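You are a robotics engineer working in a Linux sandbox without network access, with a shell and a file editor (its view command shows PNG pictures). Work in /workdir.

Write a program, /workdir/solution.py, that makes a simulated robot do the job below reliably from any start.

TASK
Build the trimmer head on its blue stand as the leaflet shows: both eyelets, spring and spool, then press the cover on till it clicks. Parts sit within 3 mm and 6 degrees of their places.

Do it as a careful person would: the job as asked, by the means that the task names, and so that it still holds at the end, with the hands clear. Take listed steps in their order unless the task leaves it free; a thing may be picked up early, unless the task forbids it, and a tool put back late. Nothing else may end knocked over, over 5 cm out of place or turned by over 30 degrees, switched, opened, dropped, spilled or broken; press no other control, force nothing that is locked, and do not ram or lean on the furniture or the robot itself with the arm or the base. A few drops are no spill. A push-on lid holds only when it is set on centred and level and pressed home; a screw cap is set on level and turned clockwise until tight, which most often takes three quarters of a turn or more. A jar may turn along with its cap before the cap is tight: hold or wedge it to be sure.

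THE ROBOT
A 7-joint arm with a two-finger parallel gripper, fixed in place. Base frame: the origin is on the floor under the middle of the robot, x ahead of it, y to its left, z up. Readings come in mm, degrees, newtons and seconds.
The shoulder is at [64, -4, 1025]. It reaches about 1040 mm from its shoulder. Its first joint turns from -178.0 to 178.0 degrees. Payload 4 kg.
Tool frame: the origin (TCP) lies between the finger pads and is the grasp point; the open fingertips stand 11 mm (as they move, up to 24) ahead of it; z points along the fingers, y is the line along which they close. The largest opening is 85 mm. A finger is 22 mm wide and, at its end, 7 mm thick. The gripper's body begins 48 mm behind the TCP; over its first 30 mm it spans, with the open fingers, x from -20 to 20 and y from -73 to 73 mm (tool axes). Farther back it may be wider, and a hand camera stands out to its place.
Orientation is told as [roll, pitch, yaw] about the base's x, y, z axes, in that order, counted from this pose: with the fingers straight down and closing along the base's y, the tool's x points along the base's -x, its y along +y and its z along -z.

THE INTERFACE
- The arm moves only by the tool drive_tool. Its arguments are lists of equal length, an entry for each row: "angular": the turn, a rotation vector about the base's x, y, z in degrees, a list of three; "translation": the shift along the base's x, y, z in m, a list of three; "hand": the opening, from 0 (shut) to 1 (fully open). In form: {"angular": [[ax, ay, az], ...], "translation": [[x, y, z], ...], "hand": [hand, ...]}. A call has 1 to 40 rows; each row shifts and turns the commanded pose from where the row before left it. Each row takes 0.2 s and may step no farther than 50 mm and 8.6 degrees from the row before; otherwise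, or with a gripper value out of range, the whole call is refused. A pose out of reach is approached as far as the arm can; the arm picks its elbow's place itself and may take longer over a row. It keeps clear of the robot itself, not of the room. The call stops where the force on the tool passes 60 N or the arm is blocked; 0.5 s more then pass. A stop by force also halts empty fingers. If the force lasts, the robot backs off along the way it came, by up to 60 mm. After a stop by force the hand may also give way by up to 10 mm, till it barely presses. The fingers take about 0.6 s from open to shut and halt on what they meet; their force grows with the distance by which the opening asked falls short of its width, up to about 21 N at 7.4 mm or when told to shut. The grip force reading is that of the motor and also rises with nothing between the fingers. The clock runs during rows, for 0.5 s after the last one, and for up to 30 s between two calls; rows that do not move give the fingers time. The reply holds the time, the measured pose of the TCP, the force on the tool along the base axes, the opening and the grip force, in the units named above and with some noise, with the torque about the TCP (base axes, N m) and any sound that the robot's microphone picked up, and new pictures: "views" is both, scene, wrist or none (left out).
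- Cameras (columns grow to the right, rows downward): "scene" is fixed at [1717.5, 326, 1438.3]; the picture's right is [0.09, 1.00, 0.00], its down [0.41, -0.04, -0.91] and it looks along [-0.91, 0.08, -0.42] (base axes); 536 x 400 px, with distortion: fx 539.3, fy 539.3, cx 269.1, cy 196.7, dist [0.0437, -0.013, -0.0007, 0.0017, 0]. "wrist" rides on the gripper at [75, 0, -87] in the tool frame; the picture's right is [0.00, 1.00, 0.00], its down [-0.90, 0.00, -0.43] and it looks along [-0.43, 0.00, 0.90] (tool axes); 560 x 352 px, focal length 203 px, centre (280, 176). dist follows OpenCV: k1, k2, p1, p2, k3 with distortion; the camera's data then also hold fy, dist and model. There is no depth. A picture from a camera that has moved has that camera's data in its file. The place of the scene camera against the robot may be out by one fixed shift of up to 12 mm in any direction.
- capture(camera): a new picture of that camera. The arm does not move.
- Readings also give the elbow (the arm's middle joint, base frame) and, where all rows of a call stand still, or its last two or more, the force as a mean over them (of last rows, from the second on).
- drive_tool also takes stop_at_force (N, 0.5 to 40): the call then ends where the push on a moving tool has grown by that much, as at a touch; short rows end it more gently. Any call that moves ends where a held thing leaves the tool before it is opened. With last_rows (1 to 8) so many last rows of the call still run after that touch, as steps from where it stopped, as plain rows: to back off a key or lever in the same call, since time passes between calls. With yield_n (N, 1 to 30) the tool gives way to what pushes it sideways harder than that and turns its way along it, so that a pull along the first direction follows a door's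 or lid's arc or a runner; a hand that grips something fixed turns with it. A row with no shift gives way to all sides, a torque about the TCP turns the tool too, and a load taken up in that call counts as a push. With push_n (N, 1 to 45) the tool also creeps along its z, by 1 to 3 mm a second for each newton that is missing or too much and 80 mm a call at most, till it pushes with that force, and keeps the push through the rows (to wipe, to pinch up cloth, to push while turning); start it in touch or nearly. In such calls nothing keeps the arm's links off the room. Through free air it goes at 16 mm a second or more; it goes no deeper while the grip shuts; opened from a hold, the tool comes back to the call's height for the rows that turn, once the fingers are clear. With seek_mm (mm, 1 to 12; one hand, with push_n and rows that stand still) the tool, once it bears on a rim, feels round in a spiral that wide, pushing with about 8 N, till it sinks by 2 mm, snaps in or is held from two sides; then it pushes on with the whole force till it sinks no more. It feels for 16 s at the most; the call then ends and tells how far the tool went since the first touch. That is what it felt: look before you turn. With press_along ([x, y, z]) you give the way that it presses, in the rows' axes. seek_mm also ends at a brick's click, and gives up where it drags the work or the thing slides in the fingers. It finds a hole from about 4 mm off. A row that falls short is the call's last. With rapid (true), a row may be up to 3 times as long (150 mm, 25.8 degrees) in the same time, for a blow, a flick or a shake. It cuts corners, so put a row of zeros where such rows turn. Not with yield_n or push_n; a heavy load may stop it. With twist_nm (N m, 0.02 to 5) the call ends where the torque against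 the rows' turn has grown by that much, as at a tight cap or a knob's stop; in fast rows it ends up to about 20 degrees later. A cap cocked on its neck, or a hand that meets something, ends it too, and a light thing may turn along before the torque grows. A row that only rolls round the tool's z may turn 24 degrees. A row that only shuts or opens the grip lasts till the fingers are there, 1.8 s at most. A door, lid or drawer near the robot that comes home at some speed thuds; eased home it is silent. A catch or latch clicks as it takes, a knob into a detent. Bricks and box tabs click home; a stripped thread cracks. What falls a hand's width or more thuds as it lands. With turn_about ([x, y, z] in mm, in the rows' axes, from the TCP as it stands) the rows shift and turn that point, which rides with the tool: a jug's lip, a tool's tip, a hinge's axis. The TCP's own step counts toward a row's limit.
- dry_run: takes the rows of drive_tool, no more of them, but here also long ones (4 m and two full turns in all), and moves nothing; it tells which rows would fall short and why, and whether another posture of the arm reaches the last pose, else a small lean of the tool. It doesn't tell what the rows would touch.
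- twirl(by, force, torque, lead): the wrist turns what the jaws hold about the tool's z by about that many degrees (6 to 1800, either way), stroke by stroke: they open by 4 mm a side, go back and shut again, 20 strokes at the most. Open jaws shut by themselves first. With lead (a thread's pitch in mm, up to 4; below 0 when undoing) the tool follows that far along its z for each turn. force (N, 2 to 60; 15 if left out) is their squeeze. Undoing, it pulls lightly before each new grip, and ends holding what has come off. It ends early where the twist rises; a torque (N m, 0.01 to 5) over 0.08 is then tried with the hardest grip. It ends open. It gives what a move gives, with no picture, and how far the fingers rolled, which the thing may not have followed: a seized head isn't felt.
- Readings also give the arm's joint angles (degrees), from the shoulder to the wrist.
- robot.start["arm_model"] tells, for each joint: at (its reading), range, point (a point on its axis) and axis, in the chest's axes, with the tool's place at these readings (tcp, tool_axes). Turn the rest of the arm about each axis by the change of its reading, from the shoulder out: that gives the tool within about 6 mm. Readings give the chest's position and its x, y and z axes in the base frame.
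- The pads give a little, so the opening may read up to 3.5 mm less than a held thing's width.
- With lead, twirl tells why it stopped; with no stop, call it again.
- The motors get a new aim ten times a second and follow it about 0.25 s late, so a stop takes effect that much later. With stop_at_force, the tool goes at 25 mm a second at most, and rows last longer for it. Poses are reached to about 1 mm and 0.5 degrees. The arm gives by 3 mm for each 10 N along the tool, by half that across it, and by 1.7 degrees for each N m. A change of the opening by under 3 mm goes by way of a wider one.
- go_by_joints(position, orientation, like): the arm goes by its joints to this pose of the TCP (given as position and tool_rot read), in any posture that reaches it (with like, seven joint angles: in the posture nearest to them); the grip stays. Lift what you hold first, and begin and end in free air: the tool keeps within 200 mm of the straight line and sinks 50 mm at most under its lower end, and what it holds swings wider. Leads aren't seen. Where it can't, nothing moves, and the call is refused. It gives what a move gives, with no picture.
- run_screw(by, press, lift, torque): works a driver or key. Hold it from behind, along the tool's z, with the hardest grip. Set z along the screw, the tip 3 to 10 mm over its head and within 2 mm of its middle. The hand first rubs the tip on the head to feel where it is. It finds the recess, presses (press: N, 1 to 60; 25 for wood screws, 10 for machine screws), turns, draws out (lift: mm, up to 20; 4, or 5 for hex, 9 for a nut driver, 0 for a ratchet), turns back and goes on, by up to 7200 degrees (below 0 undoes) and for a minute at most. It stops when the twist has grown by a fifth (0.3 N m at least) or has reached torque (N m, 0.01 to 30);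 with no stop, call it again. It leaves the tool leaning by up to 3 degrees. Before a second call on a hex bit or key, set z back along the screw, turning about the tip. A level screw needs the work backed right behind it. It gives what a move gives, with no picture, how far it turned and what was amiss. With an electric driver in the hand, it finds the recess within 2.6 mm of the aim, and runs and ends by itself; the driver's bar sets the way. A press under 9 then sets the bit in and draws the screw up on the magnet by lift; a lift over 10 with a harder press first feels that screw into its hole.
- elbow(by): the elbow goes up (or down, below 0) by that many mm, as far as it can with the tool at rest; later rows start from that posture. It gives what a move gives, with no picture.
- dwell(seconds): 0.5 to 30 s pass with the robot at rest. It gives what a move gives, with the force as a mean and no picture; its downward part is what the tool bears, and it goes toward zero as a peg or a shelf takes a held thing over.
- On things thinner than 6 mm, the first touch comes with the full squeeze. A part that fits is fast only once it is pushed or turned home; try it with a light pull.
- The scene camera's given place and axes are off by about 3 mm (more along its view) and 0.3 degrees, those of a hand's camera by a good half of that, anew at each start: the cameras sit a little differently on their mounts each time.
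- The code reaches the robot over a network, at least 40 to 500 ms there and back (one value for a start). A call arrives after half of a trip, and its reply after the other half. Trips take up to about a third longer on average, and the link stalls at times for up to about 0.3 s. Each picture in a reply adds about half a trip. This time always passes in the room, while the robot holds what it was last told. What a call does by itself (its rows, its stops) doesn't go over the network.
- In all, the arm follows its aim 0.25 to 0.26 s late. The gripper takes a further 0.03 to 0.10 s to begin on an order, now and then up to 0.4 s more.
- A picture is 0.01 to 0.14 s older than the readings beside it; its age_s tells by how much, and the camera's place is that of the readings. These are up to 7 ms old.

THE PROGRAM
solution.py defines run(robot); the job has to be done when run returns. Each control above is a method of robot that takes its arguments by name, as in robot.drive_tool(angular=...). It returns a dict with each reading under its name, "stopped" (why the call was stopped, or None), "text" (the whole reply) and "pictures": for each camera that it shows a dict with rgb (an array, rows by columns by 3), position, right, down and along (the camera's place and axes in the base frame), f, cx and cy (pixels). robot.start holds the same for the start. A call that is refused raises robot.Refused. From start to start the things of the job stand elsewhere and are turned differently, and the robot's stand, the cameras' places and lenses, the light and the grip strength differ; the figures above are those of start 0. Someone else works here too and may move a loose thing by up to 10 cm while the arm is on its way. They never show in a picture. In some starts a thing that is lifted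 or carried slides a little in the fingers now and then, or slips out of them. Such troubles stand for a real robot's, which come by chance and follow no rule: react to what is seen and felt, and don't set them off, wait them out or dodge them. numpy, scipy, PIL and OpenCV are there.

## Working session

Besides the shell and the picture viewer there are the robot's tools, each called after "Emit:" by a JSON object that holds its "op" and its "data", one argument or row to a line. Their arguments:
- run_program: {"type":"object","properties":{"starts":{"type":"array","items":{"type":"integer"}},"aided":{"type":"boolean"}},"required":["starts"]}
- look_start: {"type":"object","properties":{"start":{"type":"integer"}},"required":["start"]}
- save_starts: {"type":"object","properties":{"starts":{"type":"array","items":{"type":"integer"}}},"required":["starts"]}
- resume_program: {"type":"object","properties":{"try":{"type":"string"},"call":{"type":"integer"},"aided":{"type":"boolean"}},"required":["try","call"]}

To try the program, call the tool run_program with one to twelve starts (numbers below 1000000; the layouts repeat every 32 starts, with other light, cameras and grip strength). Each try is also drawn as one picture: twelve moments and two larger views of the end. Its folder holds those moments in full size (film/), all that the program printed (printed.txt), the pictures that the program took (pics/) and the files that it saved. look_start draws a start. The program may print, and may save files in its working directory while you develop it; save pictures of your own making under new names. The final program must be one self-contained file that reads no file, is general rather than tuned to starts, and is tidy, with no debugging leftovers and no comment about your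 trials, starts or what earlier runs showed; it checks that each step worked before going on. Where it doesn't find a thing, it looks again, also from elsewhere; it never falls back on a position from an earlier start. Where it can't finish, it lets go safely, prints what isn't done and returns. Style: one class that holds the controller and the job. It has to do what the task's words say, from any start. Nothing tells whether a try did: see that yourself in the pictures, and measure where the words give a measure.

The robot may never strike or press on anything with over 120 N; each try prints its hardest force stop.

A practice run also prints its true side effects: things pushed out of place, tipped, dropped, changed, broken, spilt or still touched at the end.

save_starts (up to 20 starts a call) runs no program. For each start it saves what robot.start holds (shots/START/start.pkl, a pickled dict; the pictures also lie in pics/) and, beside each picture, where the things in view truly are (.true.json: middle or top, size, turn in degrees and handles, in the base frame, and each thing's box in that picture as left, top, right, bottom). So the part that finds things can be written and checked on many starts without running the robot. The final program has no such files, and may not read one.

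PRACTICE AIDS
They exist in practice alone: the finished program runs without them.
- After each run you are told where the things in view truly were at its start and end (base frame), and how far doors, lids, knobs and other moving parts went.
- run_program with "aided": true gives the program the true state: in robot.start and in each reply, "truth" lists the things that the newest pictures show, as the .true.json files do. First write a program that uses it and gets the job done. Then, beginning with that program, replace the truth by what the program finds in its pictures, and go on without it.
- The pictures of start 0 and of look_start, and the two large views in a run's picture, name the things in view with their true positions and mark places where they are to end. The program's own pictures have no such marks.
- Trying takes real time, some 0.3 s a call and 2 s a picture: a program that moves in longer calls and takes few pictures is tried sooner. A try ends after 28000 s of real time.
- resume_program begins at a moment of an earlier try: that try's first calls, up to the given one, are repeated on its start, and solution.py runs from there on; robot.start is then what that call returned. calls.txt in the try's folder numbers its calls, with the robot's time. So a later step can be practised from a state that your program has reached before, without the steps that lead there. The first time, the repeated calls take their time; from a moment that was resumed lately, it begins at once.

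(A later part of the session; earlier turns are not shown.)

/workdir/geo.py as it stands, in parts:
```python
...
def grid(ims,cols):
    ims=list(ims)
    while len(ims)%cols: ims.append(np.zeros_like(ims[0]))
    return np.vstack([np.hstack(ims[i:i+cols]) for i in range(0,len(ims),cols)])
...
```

```bash
cd /workdir && ls -la . src && cat src/a_head.py src/b_geom.py src/c_motion.py
```

```text
.:
total 84
drwxr-xr-x  8 agent agent  4096 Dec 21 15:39 .
drwxr-xr-x 22 root  root   4096 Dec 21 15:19 ..
-rw-r--r--  1 agent agent  2481 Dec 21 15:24 base.py
-rw-r--r--  1 agent agent  1645 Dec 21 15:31 g_house.py
-rw-r--r--  1 agent agent  1478 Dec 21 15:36 g_parts.py
-rw-r--r--  1 agent agent  4546 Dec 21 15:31 geo.py
-rw-r--r--  1 agent agent  1166 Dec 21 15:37 lay.py
-rw-r--r--  1 agent agent   582 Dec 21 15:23 mont.py
drwxr-xr-x  2 agent agent  4096 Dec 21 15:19 pics
drwxr-xr-x 22 agent agent  4096 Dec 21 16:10 runs
drwxr-xr-x 18 agent agent  4096 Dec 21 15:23 shots
-rw-r--r--  1 agent agent 19033 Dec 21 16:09 solution.py
drwxr-xr-x  2 agent agent  4096 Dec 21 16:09 src
drwxr-xr-x  3 agent agent  4096 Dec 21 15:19 start0
-rw-r--r--  1 agent agent   528 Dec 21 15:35 t.py
drwxr-xr-x  2 agent agent  4096 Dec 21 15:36 v

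src:
total 48
drwxr-xr-x 2 agent agent 4096 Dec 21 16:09 .
drwxr-xr-x 8 agent agent 4096 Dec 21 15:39 ..
-rw-r--r-- 1 agent agent 1339 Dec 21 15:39 a_head.py
-rw-r--r-- 1 agent agent 1623 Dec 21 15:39 b_geom.py
-rw-r--r-- 1 agent agent 3231 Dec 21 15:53 c_motion.py
-rw-r--r-- 1 agent agent 7192 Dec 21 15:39 d_vision.py
-rw-r--r-- 1 agent agent 1247 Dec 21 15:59 dev.py
-rw-r--r-- 1 agent agent 3432 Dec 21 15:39 e_models.py
-rw-r--r-- 1 agent agent 5854 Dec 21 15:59 exp1.py
-rw-r--r-- 1 agent agent  969 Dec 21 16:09 exp2.py
"""Builds the trimmer head on its stand: eyelets, spring, spool, cover.

Lengths are in mm, angles in degrees; a pose is a 4 x 4 matrix in the base frame.
"""
from types import SimpleNamespace

import cv2
import numpy as np
from scipy.spatial.transform import Rotation

UP = np.array([0.0, 0.0, 1.0])
HAND_DOWN = np.diag([-1.0, 1.0, -1.0])
CAMERA_IN_TOOL = np.array([75.0, 0.0, -87.0])
FULL_OPENING = 85.0

# Housing: origin in the middle of its rim, eyelet slots on x, cover notches on y.
RIM_HEIGHT, RIM_INNER, RIM_OUTER, HOUSING_DEPTH = 82.0, 50.0, 54.0, 37.0
SLOT_HALF, SLOT_DEPTH, POST_END, NOTCH_ANGLE = 6.6, 18.0, 13.0, 76.4
SLOT_RADIUS, SHAFT_RADIUS, SHAFT_TOP = 52.0, 6.0, 11.0
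# The loose parts have their origin in the middle of their top.
EYELET_SIZE, WEB_SIZE = np.array([10.0, 20.0, 18.0]), np.array([5.0, 12.0])
SPRING_RADIUS, SPRING_HEIGHT = 10.7, 22.0
KNOB_RADIUS, FLANGE_RADIUS, FLANGE_DROP, SPOOL_HEIGHT = 20.0, 42.0, 28.4, 61.0
HOLE_RADIUS, COLLAR_RADIUS, DISC_RADIUS, DISC_DROP = 22.9, 28.0, 55.1, 17.8
COVER_HEIGHT, TAB_HALF = 36.0, 11.0


class TrimmerBuilder:
    """Holds the arm's controller, the vision and the job."""

    def __init__(self, robot):
        self.robot = robot
        self.reading = robot.start
        self.opening = FULL_OPENING
        self.camera_fix = np.zeros(6)
        self.sync_aim()

    # ------------------------------------------------------------ geometry

    @staticmethod
    def turned(vector):
        """Rotation matrix of a rotation vector."""
        return Rotation.from_rotvec(np.asarray(vector, float), degrees=True).as_matrix()

    @classmethod
    def pose(cls, position, yaw=0.0, axes=None):
        pose = np.eye(4)
        pose[:3, :3] = cls.turned(UP * yaw) if axes is None else axes
        pose[:3, 3] = position
        return pose

    @classmethod
    def tool_pose(cls, position, yaw, lean=(0, 0, 0)):
        """The hand points down, is turned by yaw and then leant by a rotation vector."""
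        return cls.pose(position, axes=cls.turned(lean) @ cls.turned(UP * yaw) @ HAND_DOWN)

    @staticmethod
    def apply(pose, points):
        return np.asarray(points, float) @ pose[:3, :3].T + pose[:3, 3]

    @staticmethod
    def heading(vector):
        return float(np.degrees(np.arctan2(vector[1], vector[0])))

    @staticmethod
    def bearing(angle):
        return np.array([np.cos(np.radians(angle)), np.sin(np.radians(angle)), 0.0])

    @staticmethod
    def wrapped(angle, period=360.0):
        return (angle + period / 2) % period - period / 2

    @staticmethod
    def lean_of(axis):
        """Rotation vector that takes the vertical to this axis."""
        cross = np.cross(UP, axis)
        size = np.linalg.norm(cross)
        return cross * np.degrees(np.arctan2(size, axis[2])) / max(size, 1e-9)

    @classmethod
    def yaw_and_lean(cls, tool):
        lean = cls.lean_of(-tool[:3, 2])
        return cls.heading(cls.turned(-lean) @ -tool[:3, 0]), lean

    # -------------------------------------------------------------- motion

    @property
    def tool(self):
        axes = Rotation.from_euler("xyz", self.reading["tool_rot"], degrees=True).as_matrix()
        return self.pose(self.reading["position"], axes=axes @ HAND_DOWN)

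    @property
    def position(self):
        return np.array(self.reading["position"], float)

    @property
    def force(self):
        return np.array(self.reading["ft_force"], float)

    @property
    def width(self):
        return float(self.reading["gripper_width"])

    def sync_aim(self):
        """Takes the measured pose as the commanded one; yaw counts the wrist's whole turns."""
        yaw, self.lean = self.yaw_and_lean(self.tool)
        joints = self.reading["joint angles"]
        by_joints = joints[0] + joints[6] - 180.0
        self.yaw = by_joints + self.wrapped(yaw - by_joints)
        self.aim = self.position

    def wrist_yaw(self, position, yaw):
        """The same yaw, counted so that the last joint is within half a turn of its middle."""
        middle = self.heading(position) - 180.0
        return middle + self.wrapped(yaw - middle)

    def wrist_allows(self, position, yaw):
        return abs(self.wrapped(yaw - self.heading(position) + 180.0)) < 163.0

    def drive(self, position=None, yaw=None, lean=None, step=35.0, rest=0, **options):
        """Goes straight to a pose, then stands for `rest` rows. False if it was stopped."""
        position = self.aim if position is None else np.asarray(position, float)
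        yaw = self.yaw if yaw is None else yaw
        lean = self.lean if lean is None else np.asarray(lean, float)
        turn = abs(yaw - self.yaw) + np.linalg.norm(lean - self.lean)
        count = int(np.ceil(max(np.linalg.norm(position - self.aim) / step, turn / 8.0)))
        shares = [k / max(count, 1) for k in range(count + 1)] + [1.0] * max(rest, count == 0)
        poses = [self.tool_pose(self.aim + s * (position - self.aim),
                                self.yaw + s * (yaw - self.yaw),
                                self.lean + s * (lean - self.lean)) for s in shares]
        shifts = [((b - a)[:3, 3] / 1000.0).tolist() for a, b in zip(poses, poses[1:])]
        turns = [Rotation.from_matrix(b[:3, :3] @ a[:3, :3].T).as_rotvec(degrees=True)
                 .round(6).tolist() for a, b in zip(poses, poses[1:])]
        for first in range(0, len(shifts), 40):
            rows = slice(first, first + 40)
            self.reading = self.robot.drive_tool(
                angular=turns[rows], translation=shifts[rows],
                hand=[self.opening / FULL_OPENING] * len(shifts[rows]), **options)
            if self.reading["stopped"] or "out of reach" in self.reading["text"]:
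                self.sync_aim()
                return False
        self.aim, self.yaw, self.lean = position, yaw, lean
        return True

    def shift(self, by, **options):
        return self.drive(self.aim + by, **options)

    def set_opening(self, opening):
        self.opening = float(np.clip(opening, 0.0, FULL_OPENING))
        self.drive(rest=2)

    def bear(self):
        """Mean force on the resting tool."""
        self.drive(rest=4)
        return self.force
```

```bash
cd /workdir && cat src/d_vision.py src/e_models.py src/dev.py
```

```text
    # -------------------------------------------------------------- vision

    def snap(self):
        """A wrist picture of the resting arm."""
        self.drive(rest=2, views="wrist")
        return self.view_of(self.reading["pictures"]["wrist"], self.tool, self.width)

    def view_of(self, picture, tool, width):
        axes = np.stack([picture["right"], picture["down"], picture["along"]], 1)
        view = SimpleNamespace(
            image=cv2.GaussianBlur(picture["rgb"].astype(np.float32), (0, 0), 0.6),
            camera=self.pose(picture["position"], axes=Rotation.from_matrix(axes).as_matrix()),
            focal=picture["f"], centre=np.array([picture["cx"], picture["cy"]]) - 0.5,
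            tool=tool, width=width)
        hidden = np.zeros(view.image.shape[:2], np.uint8)
        for corners in self.finger_hulls(width):
            pixels = self.project(view, self.apply(tool, corners))
            cv2.fillConvexPoly(hidden, cv2.convexHull(np.round(pixels).astype(np.int32)), 1)
        view.clear = cv2.dilate(hidden, np.ones((3, 3), np.uint8)) == 0
        view.clear[:2] = view.clear[300:] = view.clear[:, :2] = view.clear[:, -2:] = False
        return view

    @staticmethod
    def tip_reach(width):
        """How far the fingertips stand ahead of the TCP at this opening."""
        return -32.0 + np.sqrt(57.1 ** 2 - (min(width, FULL_OPENING) / 2 - 4.9) ** 2)

    @classmethod
    def finger_hulls(cls, width):
        """Convex pieces of both fingers and the palm, as corner points in the tool frame."""
        tip, face = cls.tip_reach(width), width / 2
        pad = [(11, face, tip), (11, face + 7.5, tip), (11, face, tip - 38),
               (11, face + 14, tip - 38)]
        knuckle = [(14, face, tip - 36), (14, face + 15, tip - 36), (14, face + 33, tip - 48),
                   (14, face, tip - 60)]
        link = [(14, face + 33, tip - 48), (20, face + 2, tip - 44), (14, 65 + face / 8, -66),
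                (20, 5, -66)]
        palm = [(20, 0, -47), (20, 30, -47), (37, 0, -68), (37, 30, -68)]
        return [np.array([(x * front, y * side, z) for x, y, z in piece for front in (1, -1)])
                for piece in (pad, knuckle, link, palm) for side in (1, -1)]

    def camera_of(self, view, fix=None):
        fix = self.camera_fix if fix is None else fix
        return view.camera @ self.pose(fix[:3], axes=self.turned(fix[3:]))

    def project(self, view, points, fix=None):
        camera = self.camera_of(view, fix)
        local = (np.asarray(points, float) - camera[:3, 3]) @ camera[:3, :3]
        return view.centre + view.focal * local[..., :2] / np.maximum(local[..., 2:], 1.0)

    def on_level(self, view, pixel, height):
        """Where the ray through a pixel meets a level plane."""
        camera = self.camera_of(view)
        ray = camera[:3, :3] @ np.append((pixel - view.centre) / view.focal, 1.0)
        return camera[:3, 3] + ray * (height - camera[2, 3]) / min(ray[2], -1e-3)

    @staticmethod
    def sample(image, pixels, mode=cv2.INTER_LINEAR):
        pixels = np.atleast_2d(pixels.T).T.astype(np.float32)
        grid = pixels if pixels.ndim == 3 else pixels[:, None]
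        values = cv2.remap(image, grid[..., 0], grid[..., 1], mode)
        return values if pixels.ndim == 3 else values[:, 0]

    def in_clear(self, view, pixels):
        return self.sample(view.clear.view(np.uint8), pixels, cv2.INTER_NEAREST) > 0

    def find_edges(self, view, pixels, normals, reach):
        """Offset along each normal of the clearest edge nearby, and its contrast."""
        offsets = np.arange(-reach - 1, reach + 1.01, 0.25)
        across = pixels[:, None] + normals[:, None] * offsets[:, None]
        along = normals[:, None, ::-1] * [0.8, -0.8]
        profile = sum(self.sample(view.image, across + k * along, cv2.INTER_CUBIC)
                      for k in (-1, 0, 1)) / 3
        slope = np.linalg.norm(profile[:, 4:] - profile[:, :-4], axis=2)
        before, middle, after = slope[:, :-2], slope[:, 1:-1], slope[:, 2:]
        offsets = offsets[3:-3]
        merit = middle * ((middle >= before) & (middle > after)) \
            * np.exp(-0.5 * (offsets / reach) ** 2)
        best = np.arange(len(pixels)), merit.argmax(1)
        bend = before[best] - 2 * middle[best] + after[best] - 1e-6
        fine = 0.125 * np.clip((before[best] - after[best]) / bend, -1, 1)
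        return offsets[best[1]] + fine, middle[best] * (merit[best] > 0)

    def match(self, model, pose, view, reach):
        """Pairs the visible edge points of a model with edges in a picture."""
        eye = self.apply(np.linalg.inv(pose), self.camera_of(view)[:3, 3])
        points, tangents = model(eye)
        pixels = self.project(view, self.apply(pose, points))
        along = self.project(view, self.apply(pose, points + 0.1 * tangents)) - pixels
        normals = along[:, ::-1] * [-1, 1] / (np.linalg.norm(along, axis=1)[:, None] + 1e-9)
        offsets, contrast = self.find_edges(view, pixels, normals, reach)
        seen = self.in_clear(view, pixels)
        return SimpleNamespace(view=view, points=points[seen], normals=normals[seen],
                               pixels=(pixels + normals * offsets[:, None])[seen],
                               offsets=offsets[seen], found=contrast[seen] > 3.0)

    def fit(self, model, pose, views, freedom, reaches=(4, 3, 2, 1.5), calibrate=False):
        """Moves a model's edges onto those in the pictures.

        `freedom` is how far the pose may be off along and about its own axes (0: fixed).
        Gives the pose and the share of its visible edge points that lie on an edge.
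        """
        spread = np.concatenate([freedom, np.array([2, 2, 2, 0.2, 0.2, 0.2]) * calibrate])
        free = np.flatnonzero(spread)
        state = np.concatenate([np.zeros(6), self.camera_fix])

        def moved(state):
            return pose @ self.pose(state[:3], axes=self.turned(state[3:6]))

        def misses(state, matches):
            placed = moved(state)
            return np.concatenate([
                ((self.project(m.view, self.apply(placed, m.points), state[6:]) - m.pixels)
                 * m.normals).sum(1)[m.found] for m in matches])

        for reach in reaches:
            matches = [self.match(model, moved(state), view, reach) for view in views]
            for _ in range(4):
                miss = misses(state, matches)
                slopes = np.stack([(misses(state + 1e-3 * np.eye(12)[k], matches) - miss) / 1e-3
                                   for k in free], 1)
                weighted = slopes.T / (1 + (miss / (0.25 * reach)) ** 2)
                prior = 1.0 / spread[free] ** 2
                state[free] -= np.linalg.solve(weighted @ slopes + np.diag(prior),
                                               weighted @ miss + prior * state[free])
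            self.camera_fix = state[6:].copy()
        return moved(state), self.support(model, moved(state), views)

    def support(self, model, pose, views):
        matches = [self.match(model, pose, view, 2.5) for view in views]
        hits = np.concatenate([m.found & (abs(m.offsets) < 0.8) for m in matches])
        return hits.sum() / max(len(hits), 20)

    # -------------------------------------------------- edges of the parts

    @staticmethod
    def line(start, end, count):
        start, end = np.array(start, float), np.array(end, float)
        shares = np.arange(1, count + 1)[:, None] / (count + 1)
        return np.stack([start + shares * (end - start),
                         np.tile((end - start) / np.linalg.norm(end - start), (count, 1))])

    @staticmethod
    def arc(radius, height, count, first=0.0, last=360.0):
        angle = np.radians(first + (last - first) * (np.arange(count) + 0.5) / count)
        cos, sin, zero = np.cos(angle), np.sin(angle), np.zeros(count)
        return np.stack([np.stack([radius * cos, radius * sin, zero + height], 1),
                         np.stack([-sin, cos, zero], 1)])

    @staticmethod
    def mirrored(quarter):
        quarter = np.concatenate(quarter, 1)
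        return np.concatenate([quarter * [x, y, 1] for x in (1, -1) for y in (1, -1)], 1)

    @staticmethod
    def unhidden(edges, eye, solid, depth):
        """The edge points from which the way to the eye does not pass through the solid."""
        way = eye - edges[0]
        way /= np.linalg.norm(way, axis=1)[:, None]
        path = edges[0][:, None] + way[:, None] * np.linspace(1.0, depth, 40)[:, None]
        x, y, z = abs(path[..., 0]), abs(path[..., 1]), path[..., 2]
        return edges[:, ~solid(x, y, z, np.hypot(x, y)).any(1)]

    def rim_edges(self, _eye):
        return np.concatenate([self.arc(RIM_OUTER, 0, 72), self.arc(RIM_INNER, 0, 72)], 1)

    def housing_edges(self, eye):
        notch = self.bearing(NOTCH_ANGLE)
        quarter = [self.line(RIM_INNER * notch, RIM_OUTER * notch, 3),
                   self.line((RIM_INNER, SLOT_HALF, 0), (RIM_OUTER, SLOT_HALF, 0), 3)]
        for radius in (RIM_INNER, RIM_OUTER):
            quarter += [self.arc(radius, 0, 20, 17, NOTCH_ANGLE - 2),
                        self.line((radius, SLOT_HALF, 0), (radius, POST_END, 0), 3),
                        self.arc(radius, -SLOT_DEPTH, 4, NOTCH_ANGLE + 3, 90)]

        def solid(x, y, z, radius):
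            wall = (abs(radius - SLOT_RADIUS) < 1.7) & (y > SLOT_HALF) & (x > 12.5) & (z < -0.3)
            return wall | ((radius < SHAFT_RADIUS + 2) & (z < SHAFT_TOP + 2))
        return self.unhidden(self.mirrored(quarter), eye, solid, 100.0)

    def eyelet_edges(self, _eye):
        (thick, long, _), (groove, web) = EYELET_SIZE / 2, WEB_SIZE / 2
        return self.mirrored([self.line((thick, -0.5, 0), (thick, long, 0), 6),
                              self.line((groove, web, 0), (groove, long, 0), 2),
                              self.line((groove, long, 0), (thick, long, 0), 2),
                              self.line((-0.5, web, 0), (groove, web, 0), 2)])

    def spool_edges(self, eye):
        edges = np.concatenate([self.arc(KNOB_RADIUS, 0, 36),
                                self.arc(FLANGE_RADIUS, -FLANGE_DROP, 72)], 1)
        return self.unhidden(edges, eye, lambda x, y, z, radius:
                             (radius < KNOB_RADIUS + 3) & (z < -0.1), 50.0)

    def cover_edges(self, eye):
        edges = np.concatenate([self.arc(HOLE_RADIUS, 0, 48), self.arc(COLLAR_RADIUS, 0, 24),
                                self.arc(DISC_RADIUS, -DISC_DROP, 90)], 1)
        return self.unhidden(edges, eye, lambda x, y, z, radius:
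                             (radius < COLLAR_RADIUS + 3) & (z < -0.1), 40.0)


import pickle
class Dev(TrimmerBuilder):
    def __init__(s,robot):
        super().__init__(robot); s.log=[]; s.tag=''
    def snap(s):
        v=super().snap()
        s.log.append(dict(name=s.tag,pic=s.reading['pictures']['wrist'],tool=s.tool,w=s.width,fix=s.camera_fix.copy(),t=s.reading['clock'],truth=s.reading.get('truth')))
        return v
    def save(s): pickle.dump(s.log,open('log.pkl','wb'))
    def say(s,t=''):
        l=s.reading; ex=[x for x in l['text'].split('\n') if x.split(':')[0] not in('clock','position','tool_rot','ft_force','torque','gripper_width','finger_force','joint angles','elbow','chest position','chest axes') and not x.startswith('joints allow')]
        print(t,l['clock'],l['position'],l['tool_rot'],'F',l['ft_force'],'w',l['gripper_width'],l['finger_force'],'STOP' if l['stopped'] else '',' | '.join(x for x in ex if x!=l['stopped'])[:200])
    def drive(s,*a,**k):
        r=super().drive(*a,**k)
        e=s.position-s.aim
        if s.tag!='x' and np.linalg.norm(e)>5 and np.linalg.norm(s.force)<4:
            s.say('  OFF %s j %s el %s'%(e.round(1),s.reading['joint angles'],s.reading['elbow']))
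            if np.linalg.norm(e)>10: print(s.reading['text'][-600:]); raise SystemError
        return r
```

```bash
cd /workdir && cat src/exp1.py src/exp2.py geo.py mont.py lay.py
```

```text
def run(robot):
    b=Dev(robot)
    try: job(b)
    finally: b.save()
def job(b):
    np.set_printoptions(precision=2,suppress=True)
    T=b.robot.start['truth']; T=T['things'] if isinstance(T,dict) else T
    th=lambda n:[t for t in T if n in t['name']]
    def look(pt,yaw,h,ahead=0,lean=(0,0,0),via=None):
        cam=np.array(pt)+UP*h-b.bearing(yaw)*ahead
        p=cam-b.tool_pose([0,0,0],yaw,lean)[:3,:3]@CAMERA_IN_TOOL
        y=b.wrist_yaw(p,yaw)
        if via: b.drive([*b.aim[:2],max(via,b.aim[2])]); b.drive([*p[:2],max(via,p[2])],y,lean)
        b.drive(p,y,lean); return b.snap()
    st=th('stand')[0]; H=b.pose(st['centre'][:2]+[882],st['yaw']); c=H[:3,3]
    look(c,0,140,35,via=950); st=[t for t in b.reading['truth'] if 'stand' in t['name']][0]; H=b.pose(st['centre'][:2]+[882],st['yaw']); c=H[:3,3]
    b.tag='house'; az=b.heading(c)
    V=[look(c,az-a,140,35,via=950) for a in(45,135,225,315)]
    V+=[look(c,az-330,140,80,lean=-b.bearing(az+120)*20),look(c,az-30,140,80,lean=-b.bearing(az+60)*20)]
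    H,s=b.fit(b.housing_edges,H,V,[5,5,5,0,0,5],(6,4,3,2,1.5),calibrate=True); print(H[:3,3],b.heading(H[:3,0]),s,b.camera_fix)
    assert s>.7; b.drive(lean=[0,0,0])
    hy=b.heading(H[:3,0]); c=H[:3,3]
    def trim(goal,tol=.25,n=8):
        for i in range(n):
            e=goal-b.position; print('   trim',e)
            if np.linalg.norm(e[:2])<tol and abs(e[2])<1: break
            b.shift(e*.7,rest=2)
    for k,e in enumerate(th('eyelet')[1:]):
        b.tag='eye'; E=b.pose(np.array(e['centre'])+[-1,0,9],e['yaw']); b.set_opening(24)
        ys=[y for y in(e['yaw']+90,e['yaw']-90) if b.wrist_allows(E[:3,3],y)]; y=ys[0]
        b.drive([*b.aim[:2],950]); b.drive([650,260,950],b.wrist_yaw(E[:3,3],y)); V=[look(E[:3,3],y,135,75)]
        E,s=b.fit(b.eyelet_edges,E,V,[3,3,1,0,0,4],(3,2,1.5)); print('eye',E[:3,3],b.heading(E[:3,0]),s)
        y=b.yaw+b.wrapped(b.heading(E[:3,0])+90-b.yaw,180)
        g=E[:3,3]+UP*(b.tip_reach(10)-12)
        b.drive(g+UP*16,y); trim(g+UP*16,.5,3); b.shift(-UP*16,step=8,stop_at_force=6); b.say('down'); trim(g,.4,4)
        b.set_opening(0); b.say('grip'); b.tag='held'; b.snap()
        G=np.linalg.inv(b.tool)@E; print(G); G[1,3]=0
        b.drive(b.aim+[-30,0,100]); b.say('up'); b.snap()
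        slot=b.apply(H,[SLOT_RADIUS*(1-2*k),0,0])
        y=[b.wrist_yaw(slot,hy+a) for a in(90,-90) if b.wrist_allows(slot,hy+a)][0]
        g=slot+UP*(18+3)-b.tool_pose([0,0,0],y)[:3,:3]@G[:3,3]
        b.drive([*g[:2],950],y); b.drive(g+UP*4); b.snap(); b.shift(-UP*4,step=2,rest=2); trim(g); b.say('hover'); b.snap()
        b.shift(-UP*8,step=1,stop_at_force=4); b.say('touch'); print(b.position-g)
        if b.position[2]>g[2]-5.5:
            b.reading=b.robot.drive_tool(angular=[[0,0,0]]*3,translation=[[0,0,0]]*3,hand=[0]*3,push_n=10,seek_mm=3); b.sync_aim(); b.say('seek'); print(b.position-g)
        b.shift(-UP*22,step=2,stop_at_force=10); b.say('seat'); print(b.position-g); b.snap()
        b.set_opening(20); b.say('open'); b.drive([*b.aim[:2],950]); b.snap()
    b.tag='spring'; S=np.array(th('spring')[0]['centre'])+[-1,0,11]; b.set_opening(36); y=b.heading(S)-90
    look(S,y,130,0,via=950);look(S,y,130,75)
    b.drive(S+UP*(b.tip_reach(21)-15),step=10,stop_at_force=6); b.set_opening(0); b.say('grip'); G=b.position-S; b.drive([*b.aim[:2],960]); b.snap()
    b.drive([*c[:2],960]); g=c+UP*(SHAFT_TOP+22+3)+G; b.drive(g); trim(g,.6,3); b.snap(); b.shift(-UP*55,step=3,stop_at_force=5); b.say('seat'); print(b.position-G-c)
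    b.set_opening(34); b.drive([*b.aim[:2],960]); b.snap()
    b.tag='spool'; P=b.pose(np.array(th('spool')[0]['centre'])+[-1,0,30]); b.set_opening(60); y=b.heading(P[:3,3])-90
    V=[look(P[:3,3],y,135,0,via=960),look(P[:3,3],y,135,75)]
    P,s=b.fit(b.spool_edges,P,V,[3,3,3,0,0,0]); print('spool',P[:3,3],s)
    b.drive(P[:3,3]+UP*(b.tip_reach(42)-22),step=10,stop_at_force=6); b.set_opening(0); b.say('grip'); b.drive([*b.aim[:2],975]); G=np.eye(4); v=b.snap()
    P[:3,3]=b.position-UP*(b.tip_reach(42)-22); P,s=b.fit(b.spool_edges,P,[v],[2,2,2,2,2,0]); G=b.position-P[:3,3]; print(G,b.lean_of(P[:3,2]),s)
    b.drive([*c[:2],975]); g=c+UP*(SHAFT_TOP+61+3)+G; b.drive(g); trim(g,.5,4); b.snap(); b.shift(-UP*65,step=3,stop_at_force=5); b.say('seat'); print(b.position-G-c)
    for i in range(3): b.shift(-UP*1.5,rest=3); b.say('more')
    b.shift(UP*4.5); b.set_opening(60); b.drive([*b.aim[:2],975]); v=b.snap()
    P,s=b.fit(b.spool_edges,b.pose(c+UP*30),[v],[2,2,5,2,2,0],(6,4,2,1.5)); print('spool in',P[:3,3]-c,s)
    b.tag='cover'; t=th('cover')[0]; C=b.pose(np.array(t['centre'])+[-1,0,18],t['yaw']); b.set_opening(80)
    b.drive([650,170,975]); V=[look(C[:3,3],t['yaw']+a,130,125) for a in(45,)]+[look(C[:3,3],t['yaw']+90,130,125),look(C[:3,3],t['yaw']+90,130,160),look(C[:3,3],t['yaw'],130,110),look(C[:3,3],t['yaw']-270,130,75)]
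    C,s=b.fit(b.cover_edges,C,V,[3,3,3,5,5,0]); print('cover',C[:3,3],b.lean_of(C[:3,2]),s)
    b.drive(C[:3,3]+UP*40); b.drive(C[:3,3]+UP*(b.tip_reach(58)-12),step=10,stop_at_force=6); b.say('down'); b.set_opening(0); b.say('grip'); C=np.linalg.inv(b.tool)@C; b.drive([b.aim[0]-30,b.aim[1],975]); v=b.snap()
    C,s=b.fit(b.cover_edges,b.tool@C,[v],[2,2,2,2,2,0]); G=np.linalg.inv(b.tool)@C; print(G,s)
    y=[b.wrist_yaw(c,hy+a) for a in(90,-90) if b.wrist_allows(c,hy+a)][0]
    g=c+UP*(30+36)-b.tool_pose([0,0,0],y)[:3,:3]@G[:3,3]
    b.drive([*g[:2],975],y); b.drive(g); trim(g,.5,4); b.snap(); b.shift(-UP*55,step=3,stop_at_force=5); b.say('touch'); print((b.tool@G)[:3,3]-c); b.snap()
    for i in range(20):
        b.shift(-UP*1.5,rest=3); b.say('more')
        if b.force[2]>40: break
    b.snap(); b.shift(UP*5); b.set_opening(80); b.drive([*b.aim[:2],975]); v=b.snap()
    C,s=b.fit(b.cover_edges,b.pose(c+UP*22),[v],[2,2,5,2,2,0],(6,4,2,1.5)); print('cover on',C[:3,3]-c,b.lean_of(C[:3,2]),s)
def run(robot):
    b=Dev(robot)
    try: job(b)
    finally: b.save()
def job(b):
    S=np.array([60,0,0.])
    b.drive([*b.aim[:2],1130])
    b.tag='over'
    def go(az,r,z,lean):
        p=S+b.bearing(az)*r+UP*z
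        b.drive(p,az-180,-b.bearing(az+90)*lean,step=45); b.snap()
    for az in (60,35,10,-15): go(az,480,1125,25)
    T=[t for l in b.log for t in l['truth']]
    g=lambda n:[np.array(t['centre']) for t in T if n in t['name']][-1]
    h,c=g('stand'),g('cover'); u=(c-h)*[1,1,0]; L=np.linalg.norm(u); u/=L; v=np.cross(UP,u)
    b.tag='low'; first=1
    for a,k in [(L+60,-90),(L+60,90),(L*.6,90),(L*.6,-90),(60,-90),(60,90)]:
        cam=h+u*a+v*k; cam[2]=1040; az=b.heading(cam-S)
        for lean in range(0,50,5):
            t=b.tool_pose([0,0,0],az-180,-b.bearing(az+90)*lean); p=cam-t[:3,:3]@CAMERA_IN_TOOL
            if np.linalg.norm(p-310*t[:3,2]-[60,0,1025])<725 and lean>=10: break
        b.drive(p,az-180,-b.bearing(az+90)*lean); b.snap()
import numpy as np,cv2,pickle
def proj(pic,P):
    P=np.asarray(P,float)-pic['position']; z=P@pic['along']
    return np.stack([pic['cx']+pic['f']*(P@pic['right'])/z,pic['cy']+pic['f']*(P@pic['down'])/z],-1)
def ray(pic,uv):
    uv=np.asarray(uv,float)
    return pic['along']+((uv[...,0:1]-pic['cx'])/pic['f'])*pic['right']+((uv[...,1:2]-pic['cy'])/pic['f'])*pic['down']
def onz(pic,uv,z):
    r=ray(pic,uv); return pic['position']+r*((z-pic['position'][2])/r[...,2:3])
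def crop(pic,P,half,out=600):
    u,v=proj(pic,P); s=out/(2*half)
    M=np.array([[s,0,out/2-u*s],[0,s,out/2-v*s]])
    return cv2.warpAffine(pic['rgb'][...,::-1].copy(),M,(out,out),flags=cv2.INTER_CUBIC),M
def grid(ims,cols):
    ims=list(ims)
    while len(ims)%cols: ims.append(np.zeros_like(ims[0]))
    return np.vstack([np.hstack(ims[i:i+cols]) for i in range(0,len(ims),cols)])
from scipy.spatial.transform import Rotation as Rot
from scipy.optimize import least_squares
from scipy.ndimage import map_coordinates, gaussian_filter
def calpic(pic,cal):
    """cal: shift (camera axes, mm) and turn (deg), focal scale"""
    A=np.stack([pic['right'],pic['down'],pic['along']],1); u,_,vt=np.linalg.svd(A); A=u@vt
    q=dict(pic); q['position']=pic['position']+A@cal[:3]; A=A@Rot.from_rotvec(np.radians(cal[3:6])).as_matrix()
    q['right'],q['down'],q['along']=A.T; q['cx']=pic['cx']-.5; q['cy']=pic['cy']-.5
    if len(cal)>6: q['f']=pic['f']*(1+cal[6]/100)
    return q
def seg(a,b,n):
    a=np.array(a,float);b=np.array(b,float);t=(np.arange(n)+1)/(n+1)
    return a+(b-a)*t[:,None],np.tile((b-a)/np.linalg.norm(b-a),(n,1))
def arc(r,z,a0,a1,n):
    a=np.radians(a0+(a1-a0)*(np.arange(n)+.5)/n)
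    return np.stack([r*np.cos(a),r*np.sin(a),z+0*a],1),np.stack([-np.sin(a),np.cos(a),0*a],1)
def cat(L): return np.vstack([l[0] for l in L]),np.vstack([l[1] for l in L])
def measure(img,uv,n,w):
    s=np.arange(-w-1,w+1.01,.25); t=np.stack([n[:,1],-n[:,0]],1); prof=0
    for k in(-1,0,1):
        q=uv[:,None]+n[:,None]*s[None,:,None]+k*t[:,None]*.8
        prof=prof+cv2.remap(img,q[...,0].astype('f4'),q[...,1].astype('f4'),cv2.INTER_CUBIC)/3
    g=np.linalg.norm(prof[:,4:]-prof[:,:-4],axis=2); ss=s[2:-2]
    k=np.argmax(g[:,1:-1]*np.exp(-.5*(ss[1:-1]/w)**2),1)+1;i=np.arange(len(k))
    for _ in range(2):
        k=np.clip(k+(g[i,k+1]>g[i,k])-(g[i,k-1]>g[i,k]).astype(int),1,g.shape[1]-2)
    a,b,c=g[i,k-1],g[i,k],g[i,k+1]
    ok=(b>=a)&(b>=c)&(b>5)
    return ss[k]+.25*np.clip((a-c)/(2*(a-2*b+c)-1e-6),-1,1),b,ok
def fitgeo(model,par,free,pics,cal,calfree,ws=(5,3,2,1.5,1.5),prior=None,vis=None,out=None,half=110):
    par=dict(par); cal=np.array(cal,float)
    imgs=[cv2.GaussianBlur(p['rgb'].astype('f4'),(0,0),.6) for p in pics]
    def unpack(x):
        q=dict(par); q.update(zip(free,x)); c=cal.copy(); c[calfree]=x[len(free):]; return q,c
    def world(q,cam):
        R=Rot.from_euler('xyz',[q.get('rx',0),q.get('ry',0),q['yaw']],degrees=True).as_matrix(); c=np.array([q['x'],q['y'],q['z']])
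        P,T=model(q,R.T@(cam-c)); return P@R.T+c,T@R.T,P,R.T@(cam-c)
    x=np.r_[[par[k] for k in free],cal[calfree]]
    for w in ws:
        q,c=unpack(x);obs=[]
        for p,im in zip(pics,imgs):
            pc=calpic(p,c);P,T,Pl,cl=world(q,pc['position'])
            uv=proj(pc,P);t=proj(pc,P+.1*T)-uv;t/=np.linalg.norm(t,axis=1)[:,None];n=np.stack([-t[:,1],t[:,0]],1)
            d,g,ok=measure(im,uv,n,w); ok&=(uv>4).all(1)&(uv[:,0]<555)&(uv[:,1]<300)&~((uv[:,1]>200)&(abs(uv[:,0]-280)>68))
            if vis is not None: ok&=vis(q,Pl,cl)
            obs.append((uv+n*d[:,None],n,ok))
        def res(x):
            q,c=unpack(x);r=[]
            for p,(m,n,ok) in zip(pics,obs):
                pc=calpic(p,c);r.append(((proj(pc,world(q,pc['position'])[0])-m)*n).sum(1)[ok])
            return np.concatenate(r+[c[calfree]*np.array([.1,.1,.1,1,1,1,.3])[calfree]])
        S=least_squares(res,x,loss='cauchy',f_scale=.3*w/1.5);x=S.x
    q,c=unpack(x);r=res(x);sd=np.sqrt(np.diag(np.linalg.pinv(S.jac.T@S.jac)))*.3
    print('n',len(r),'mad',np.median(abs(r)).round(3),{k:'%.2f±%.2f'%(q[k],s) for k,s in zip(free,sd)},'cal',c.round(2),sd[len(free):].round(2))
    if out:
        ims=[]
        for p,(m,n,ok) in zip(pics,obs):
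            pc=calpic(p,c);im,M=crop(pc,[q['x'],q['y'],q['z']],half)
            for u,o in zip(proj(pc,world(q,pc['position'])[0])@M[:,:2].T+M[:,2],ok):
                if o: cv2.circle(im,tuple(np.round(u).astype(int).tolist()),1,(0,255,0),-1)
            ims.append(im)
        cv2.imwrite(out,grid(ims,3))
    return q,c
import sys,cv2,numpy as np
def mont(files,out,cols,scale=1):
    ims=[cv2.imread(f) for f in files]
    h=max(i.shape[0] for i in ims);w=max(i.shape[1] for i in ims)
    rows=(len(ims)+cols-1)//cols
    M=np.zeros((rows*h,cols*w,3),np.uint8)
    for k,i in enumerate(ims):
        M[k//cols*h:k//cols*h+i.shape[0],k%cols*w:k%cols*w+i.shape[1]]=i
    if scale!=1: M=cv2.resize(M,None,fx=scale,fy=scale,interpolation=cv2.INTER_CUBIC if scale>1 else cv2.INTER_AREA)
    cv2.imwrite(out,M)
if __name__=='__main__':
    mont(sys.argv[4:],sys.argv[1],int(sys.argv[2]),float(sys.argv[3]))
import json,numpy as np
def truth(s):
    T={}
    for c in('scene','wrist'):
        for t in json.load(open(f'shots/{s}/pics/000_{c}.true.json'))['things']:
            if 'centre' in t: T[(t['name'],tuple(t['centre']))]=t
    return list(T.values())
if __name__=='__main__':
  for s in range(16):
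    T=truth(s);g=lambda n:[t for t in T if n in t['name']]
    st=np.array(g('stand')[0]['centre'][:2]);o='%2d'%s
    uv=lambda c:np.array([(c[0]-c[1])*.7071,(c[0]+c[1])*.7071]).round().astype(int)
    o+=' st'+str(uv(st))
    for L in g('leaflet'):
        a=np.radians(L['yaw']);e=np.array([np.cos(a),np.sin(a)]);n=np.array([-e[1],e[0]])
        f=lambda c:((np.array(c[:2])-L['centre'][:2])@np.stack([e,n],1)-[210,0]).round().astype(int)
        o+=' leaf: st%s'%f(st)+''.join(' %s'%f(t['centre']) for t in g('eyelet')+g('spring') if f(t['centre'])[0]<150)
    for t in g('eyelet')+g('spring'):
        c=np.array(t['centre'][:2]);d=[(np.linalg.norm(c-u['centre'][:2])-r,n) for n,r in(('stand',55),('spool',42),('cover',55),('eyelet',10),('spring',10)) for u in g(n) if u is not t]
        o+=' | %s%s %s %d'%(t['name'][5],uv(c),min(d)[1],min(d)[0])
    print(o)
```

```bash
cd /workdir && cat > t.py <<'E'
import pickle,cv2,numpy as np
from geo import grid
ims=[]
for s in (1,3,4):
    L=pickle.load(open(f'runs/010_start{s}/log.pkl','rb'))
    ims+=[l['pic']['rgb'][...,::-1] for l in L[:4]]
cv2.imwrite('v/a.png',grid(ims,4))
L=pickle.load(open(f'runs/010_start1/log.pkl','rb'))
cv2.imwrite('v/b.png',grid([l['pic']['rgb'][...,::-1] for l in L[4:]],3))
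print(L[1]['truth'])
E
python t.py
```

```text
[{'name': 'trimmer head stand', 'centre': [370.0, 366.0, 846.0], 'size': [150.0, 120.0, 93.0], 'yaw': 34.0, 'tilt': 0, 'foot_top_z': [800.0, 893.0]}, {'name': 'line eyelet', 'centre': [530.0, 100.0, 809.0], 'size': [10.0, 20.0, 18.0], 'yaw': -83.0, 'tilt': 0, 'foot_top_z': [800.0, 818.0]}, {'name': 'line eyelet', 'centre': [622.0, 70.0, 813.0], 'size': [10.0, 20.0, 18.0], 'yaw': 40.0, 'tilt': 0, 'foot_top_z': [804.0, 822.0]}, {'name': 'feed spring', 'centre': [424.0, 215.0, 811.0], 'size': [22.0, 21.0, 22.0], 'yaw': 103.0, 'tilt': 0, 'foot_top_z': [800.0, 822.0]}, {'name': 'line spool', 'centre': [530.0, 225.0, 835.0], 'size': [84.0, 84.0, 62.0], 'yaw': -35.0, 'tilt': 0, 'foot_top_z': [804.0, 866.0]}, {'name': 'head cover', 'centre': [735.0, 159.0, 822.0], 'size': [110.0, 110.0, 36.0], 'yaw': 107.0, 'tilt': 8, 'foot_top_z': [794.0, 850.0]}, {'name': 'blue head parts tray', 'centre': [604.0, 202.0, 810.0], 'size': [310.0, 180.0, 21.0], 'yaw': -45.0, 'tilt': 0, 'foot_top_z': [800.0, 821.0]}, {'name': 'filing kit lid', 'centre': [657.0, 441.0, 826.0], 'handles': [[598.0, 387.0, 816.0]], 'moves': 'turns', 'axis': [-0.68, 0.74, 0.0], 'pivot': [712.0, 491.0, 816.0], 'now': -0.0, 'shut_open': [0.0, 120.0]}, {'name': 'filing kit pack', 'centre': [657.0, 441.0, 808.0], 'size': [264.0, 145.0, 15.0], 'yaw': -47.0, 'tilt': 0, 'foot_top_z': [800.0, 815.0]}, {'name': 'depth gauge', 'centre': [696.0, 393.0, 805.0], 'size': [76.0, 11.0, 6.0], 'yaw': -45.0, 'tilt': 0, 'foot_top_z': [802.0, 808.0]}, {'name': 'file handle', 'centre': [643.0, 486.0, 814.0], 'size': [115.0, 31.0, 25.0], 'yaw': -48.0, 'tilt': 12, 'foot_top_z': [797.0, 830.0]}, {'name': 'left guide roller', 'centre': [709.0, 421.0, 809.0], 'moves': 'turns', 'axis': [0.74, 0.68, 0.0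], 'pivot': [709.0, 421.0, 809.0], 'now': -36000.0, 'shut_open': [-36000.0, 36000.0]}, {'name': 'roller guide', 'centre': [719.0, 411.0, 808.0], 'size': [44.0, 26.0, 12.0], 'yaw': -47.0, 'tilt': 0, 'foot_top_z': [802.0, 814.0]}, {'name': 'right guide roller', 'centre': [728.0, 401.0, 809.0], 'moves': 'turns', 'axis': [0.74, 0.68, 0.0], 'pivot': [728.0, 401.0, 809.0], 'now': -36000.0, 'shut_open': [-36000.0, 36000.0]}, {'name': 'round file', 'centre': [694.0, 465.0, 812.0], 'size': [216.0, 5.0, 5.0], 'yaw': 133.0, 'tilt': 22, 'foot_top_z': [809.0, 815.0]}, {'name': 'round file', 'centre': [700.0, 471.0, 812.0], 'size': [216.0, 5.0, 5.0], 'yaw': 133.0, 'tilt': 22, 'foot_top_z': [809.0, 815.0]}]
```

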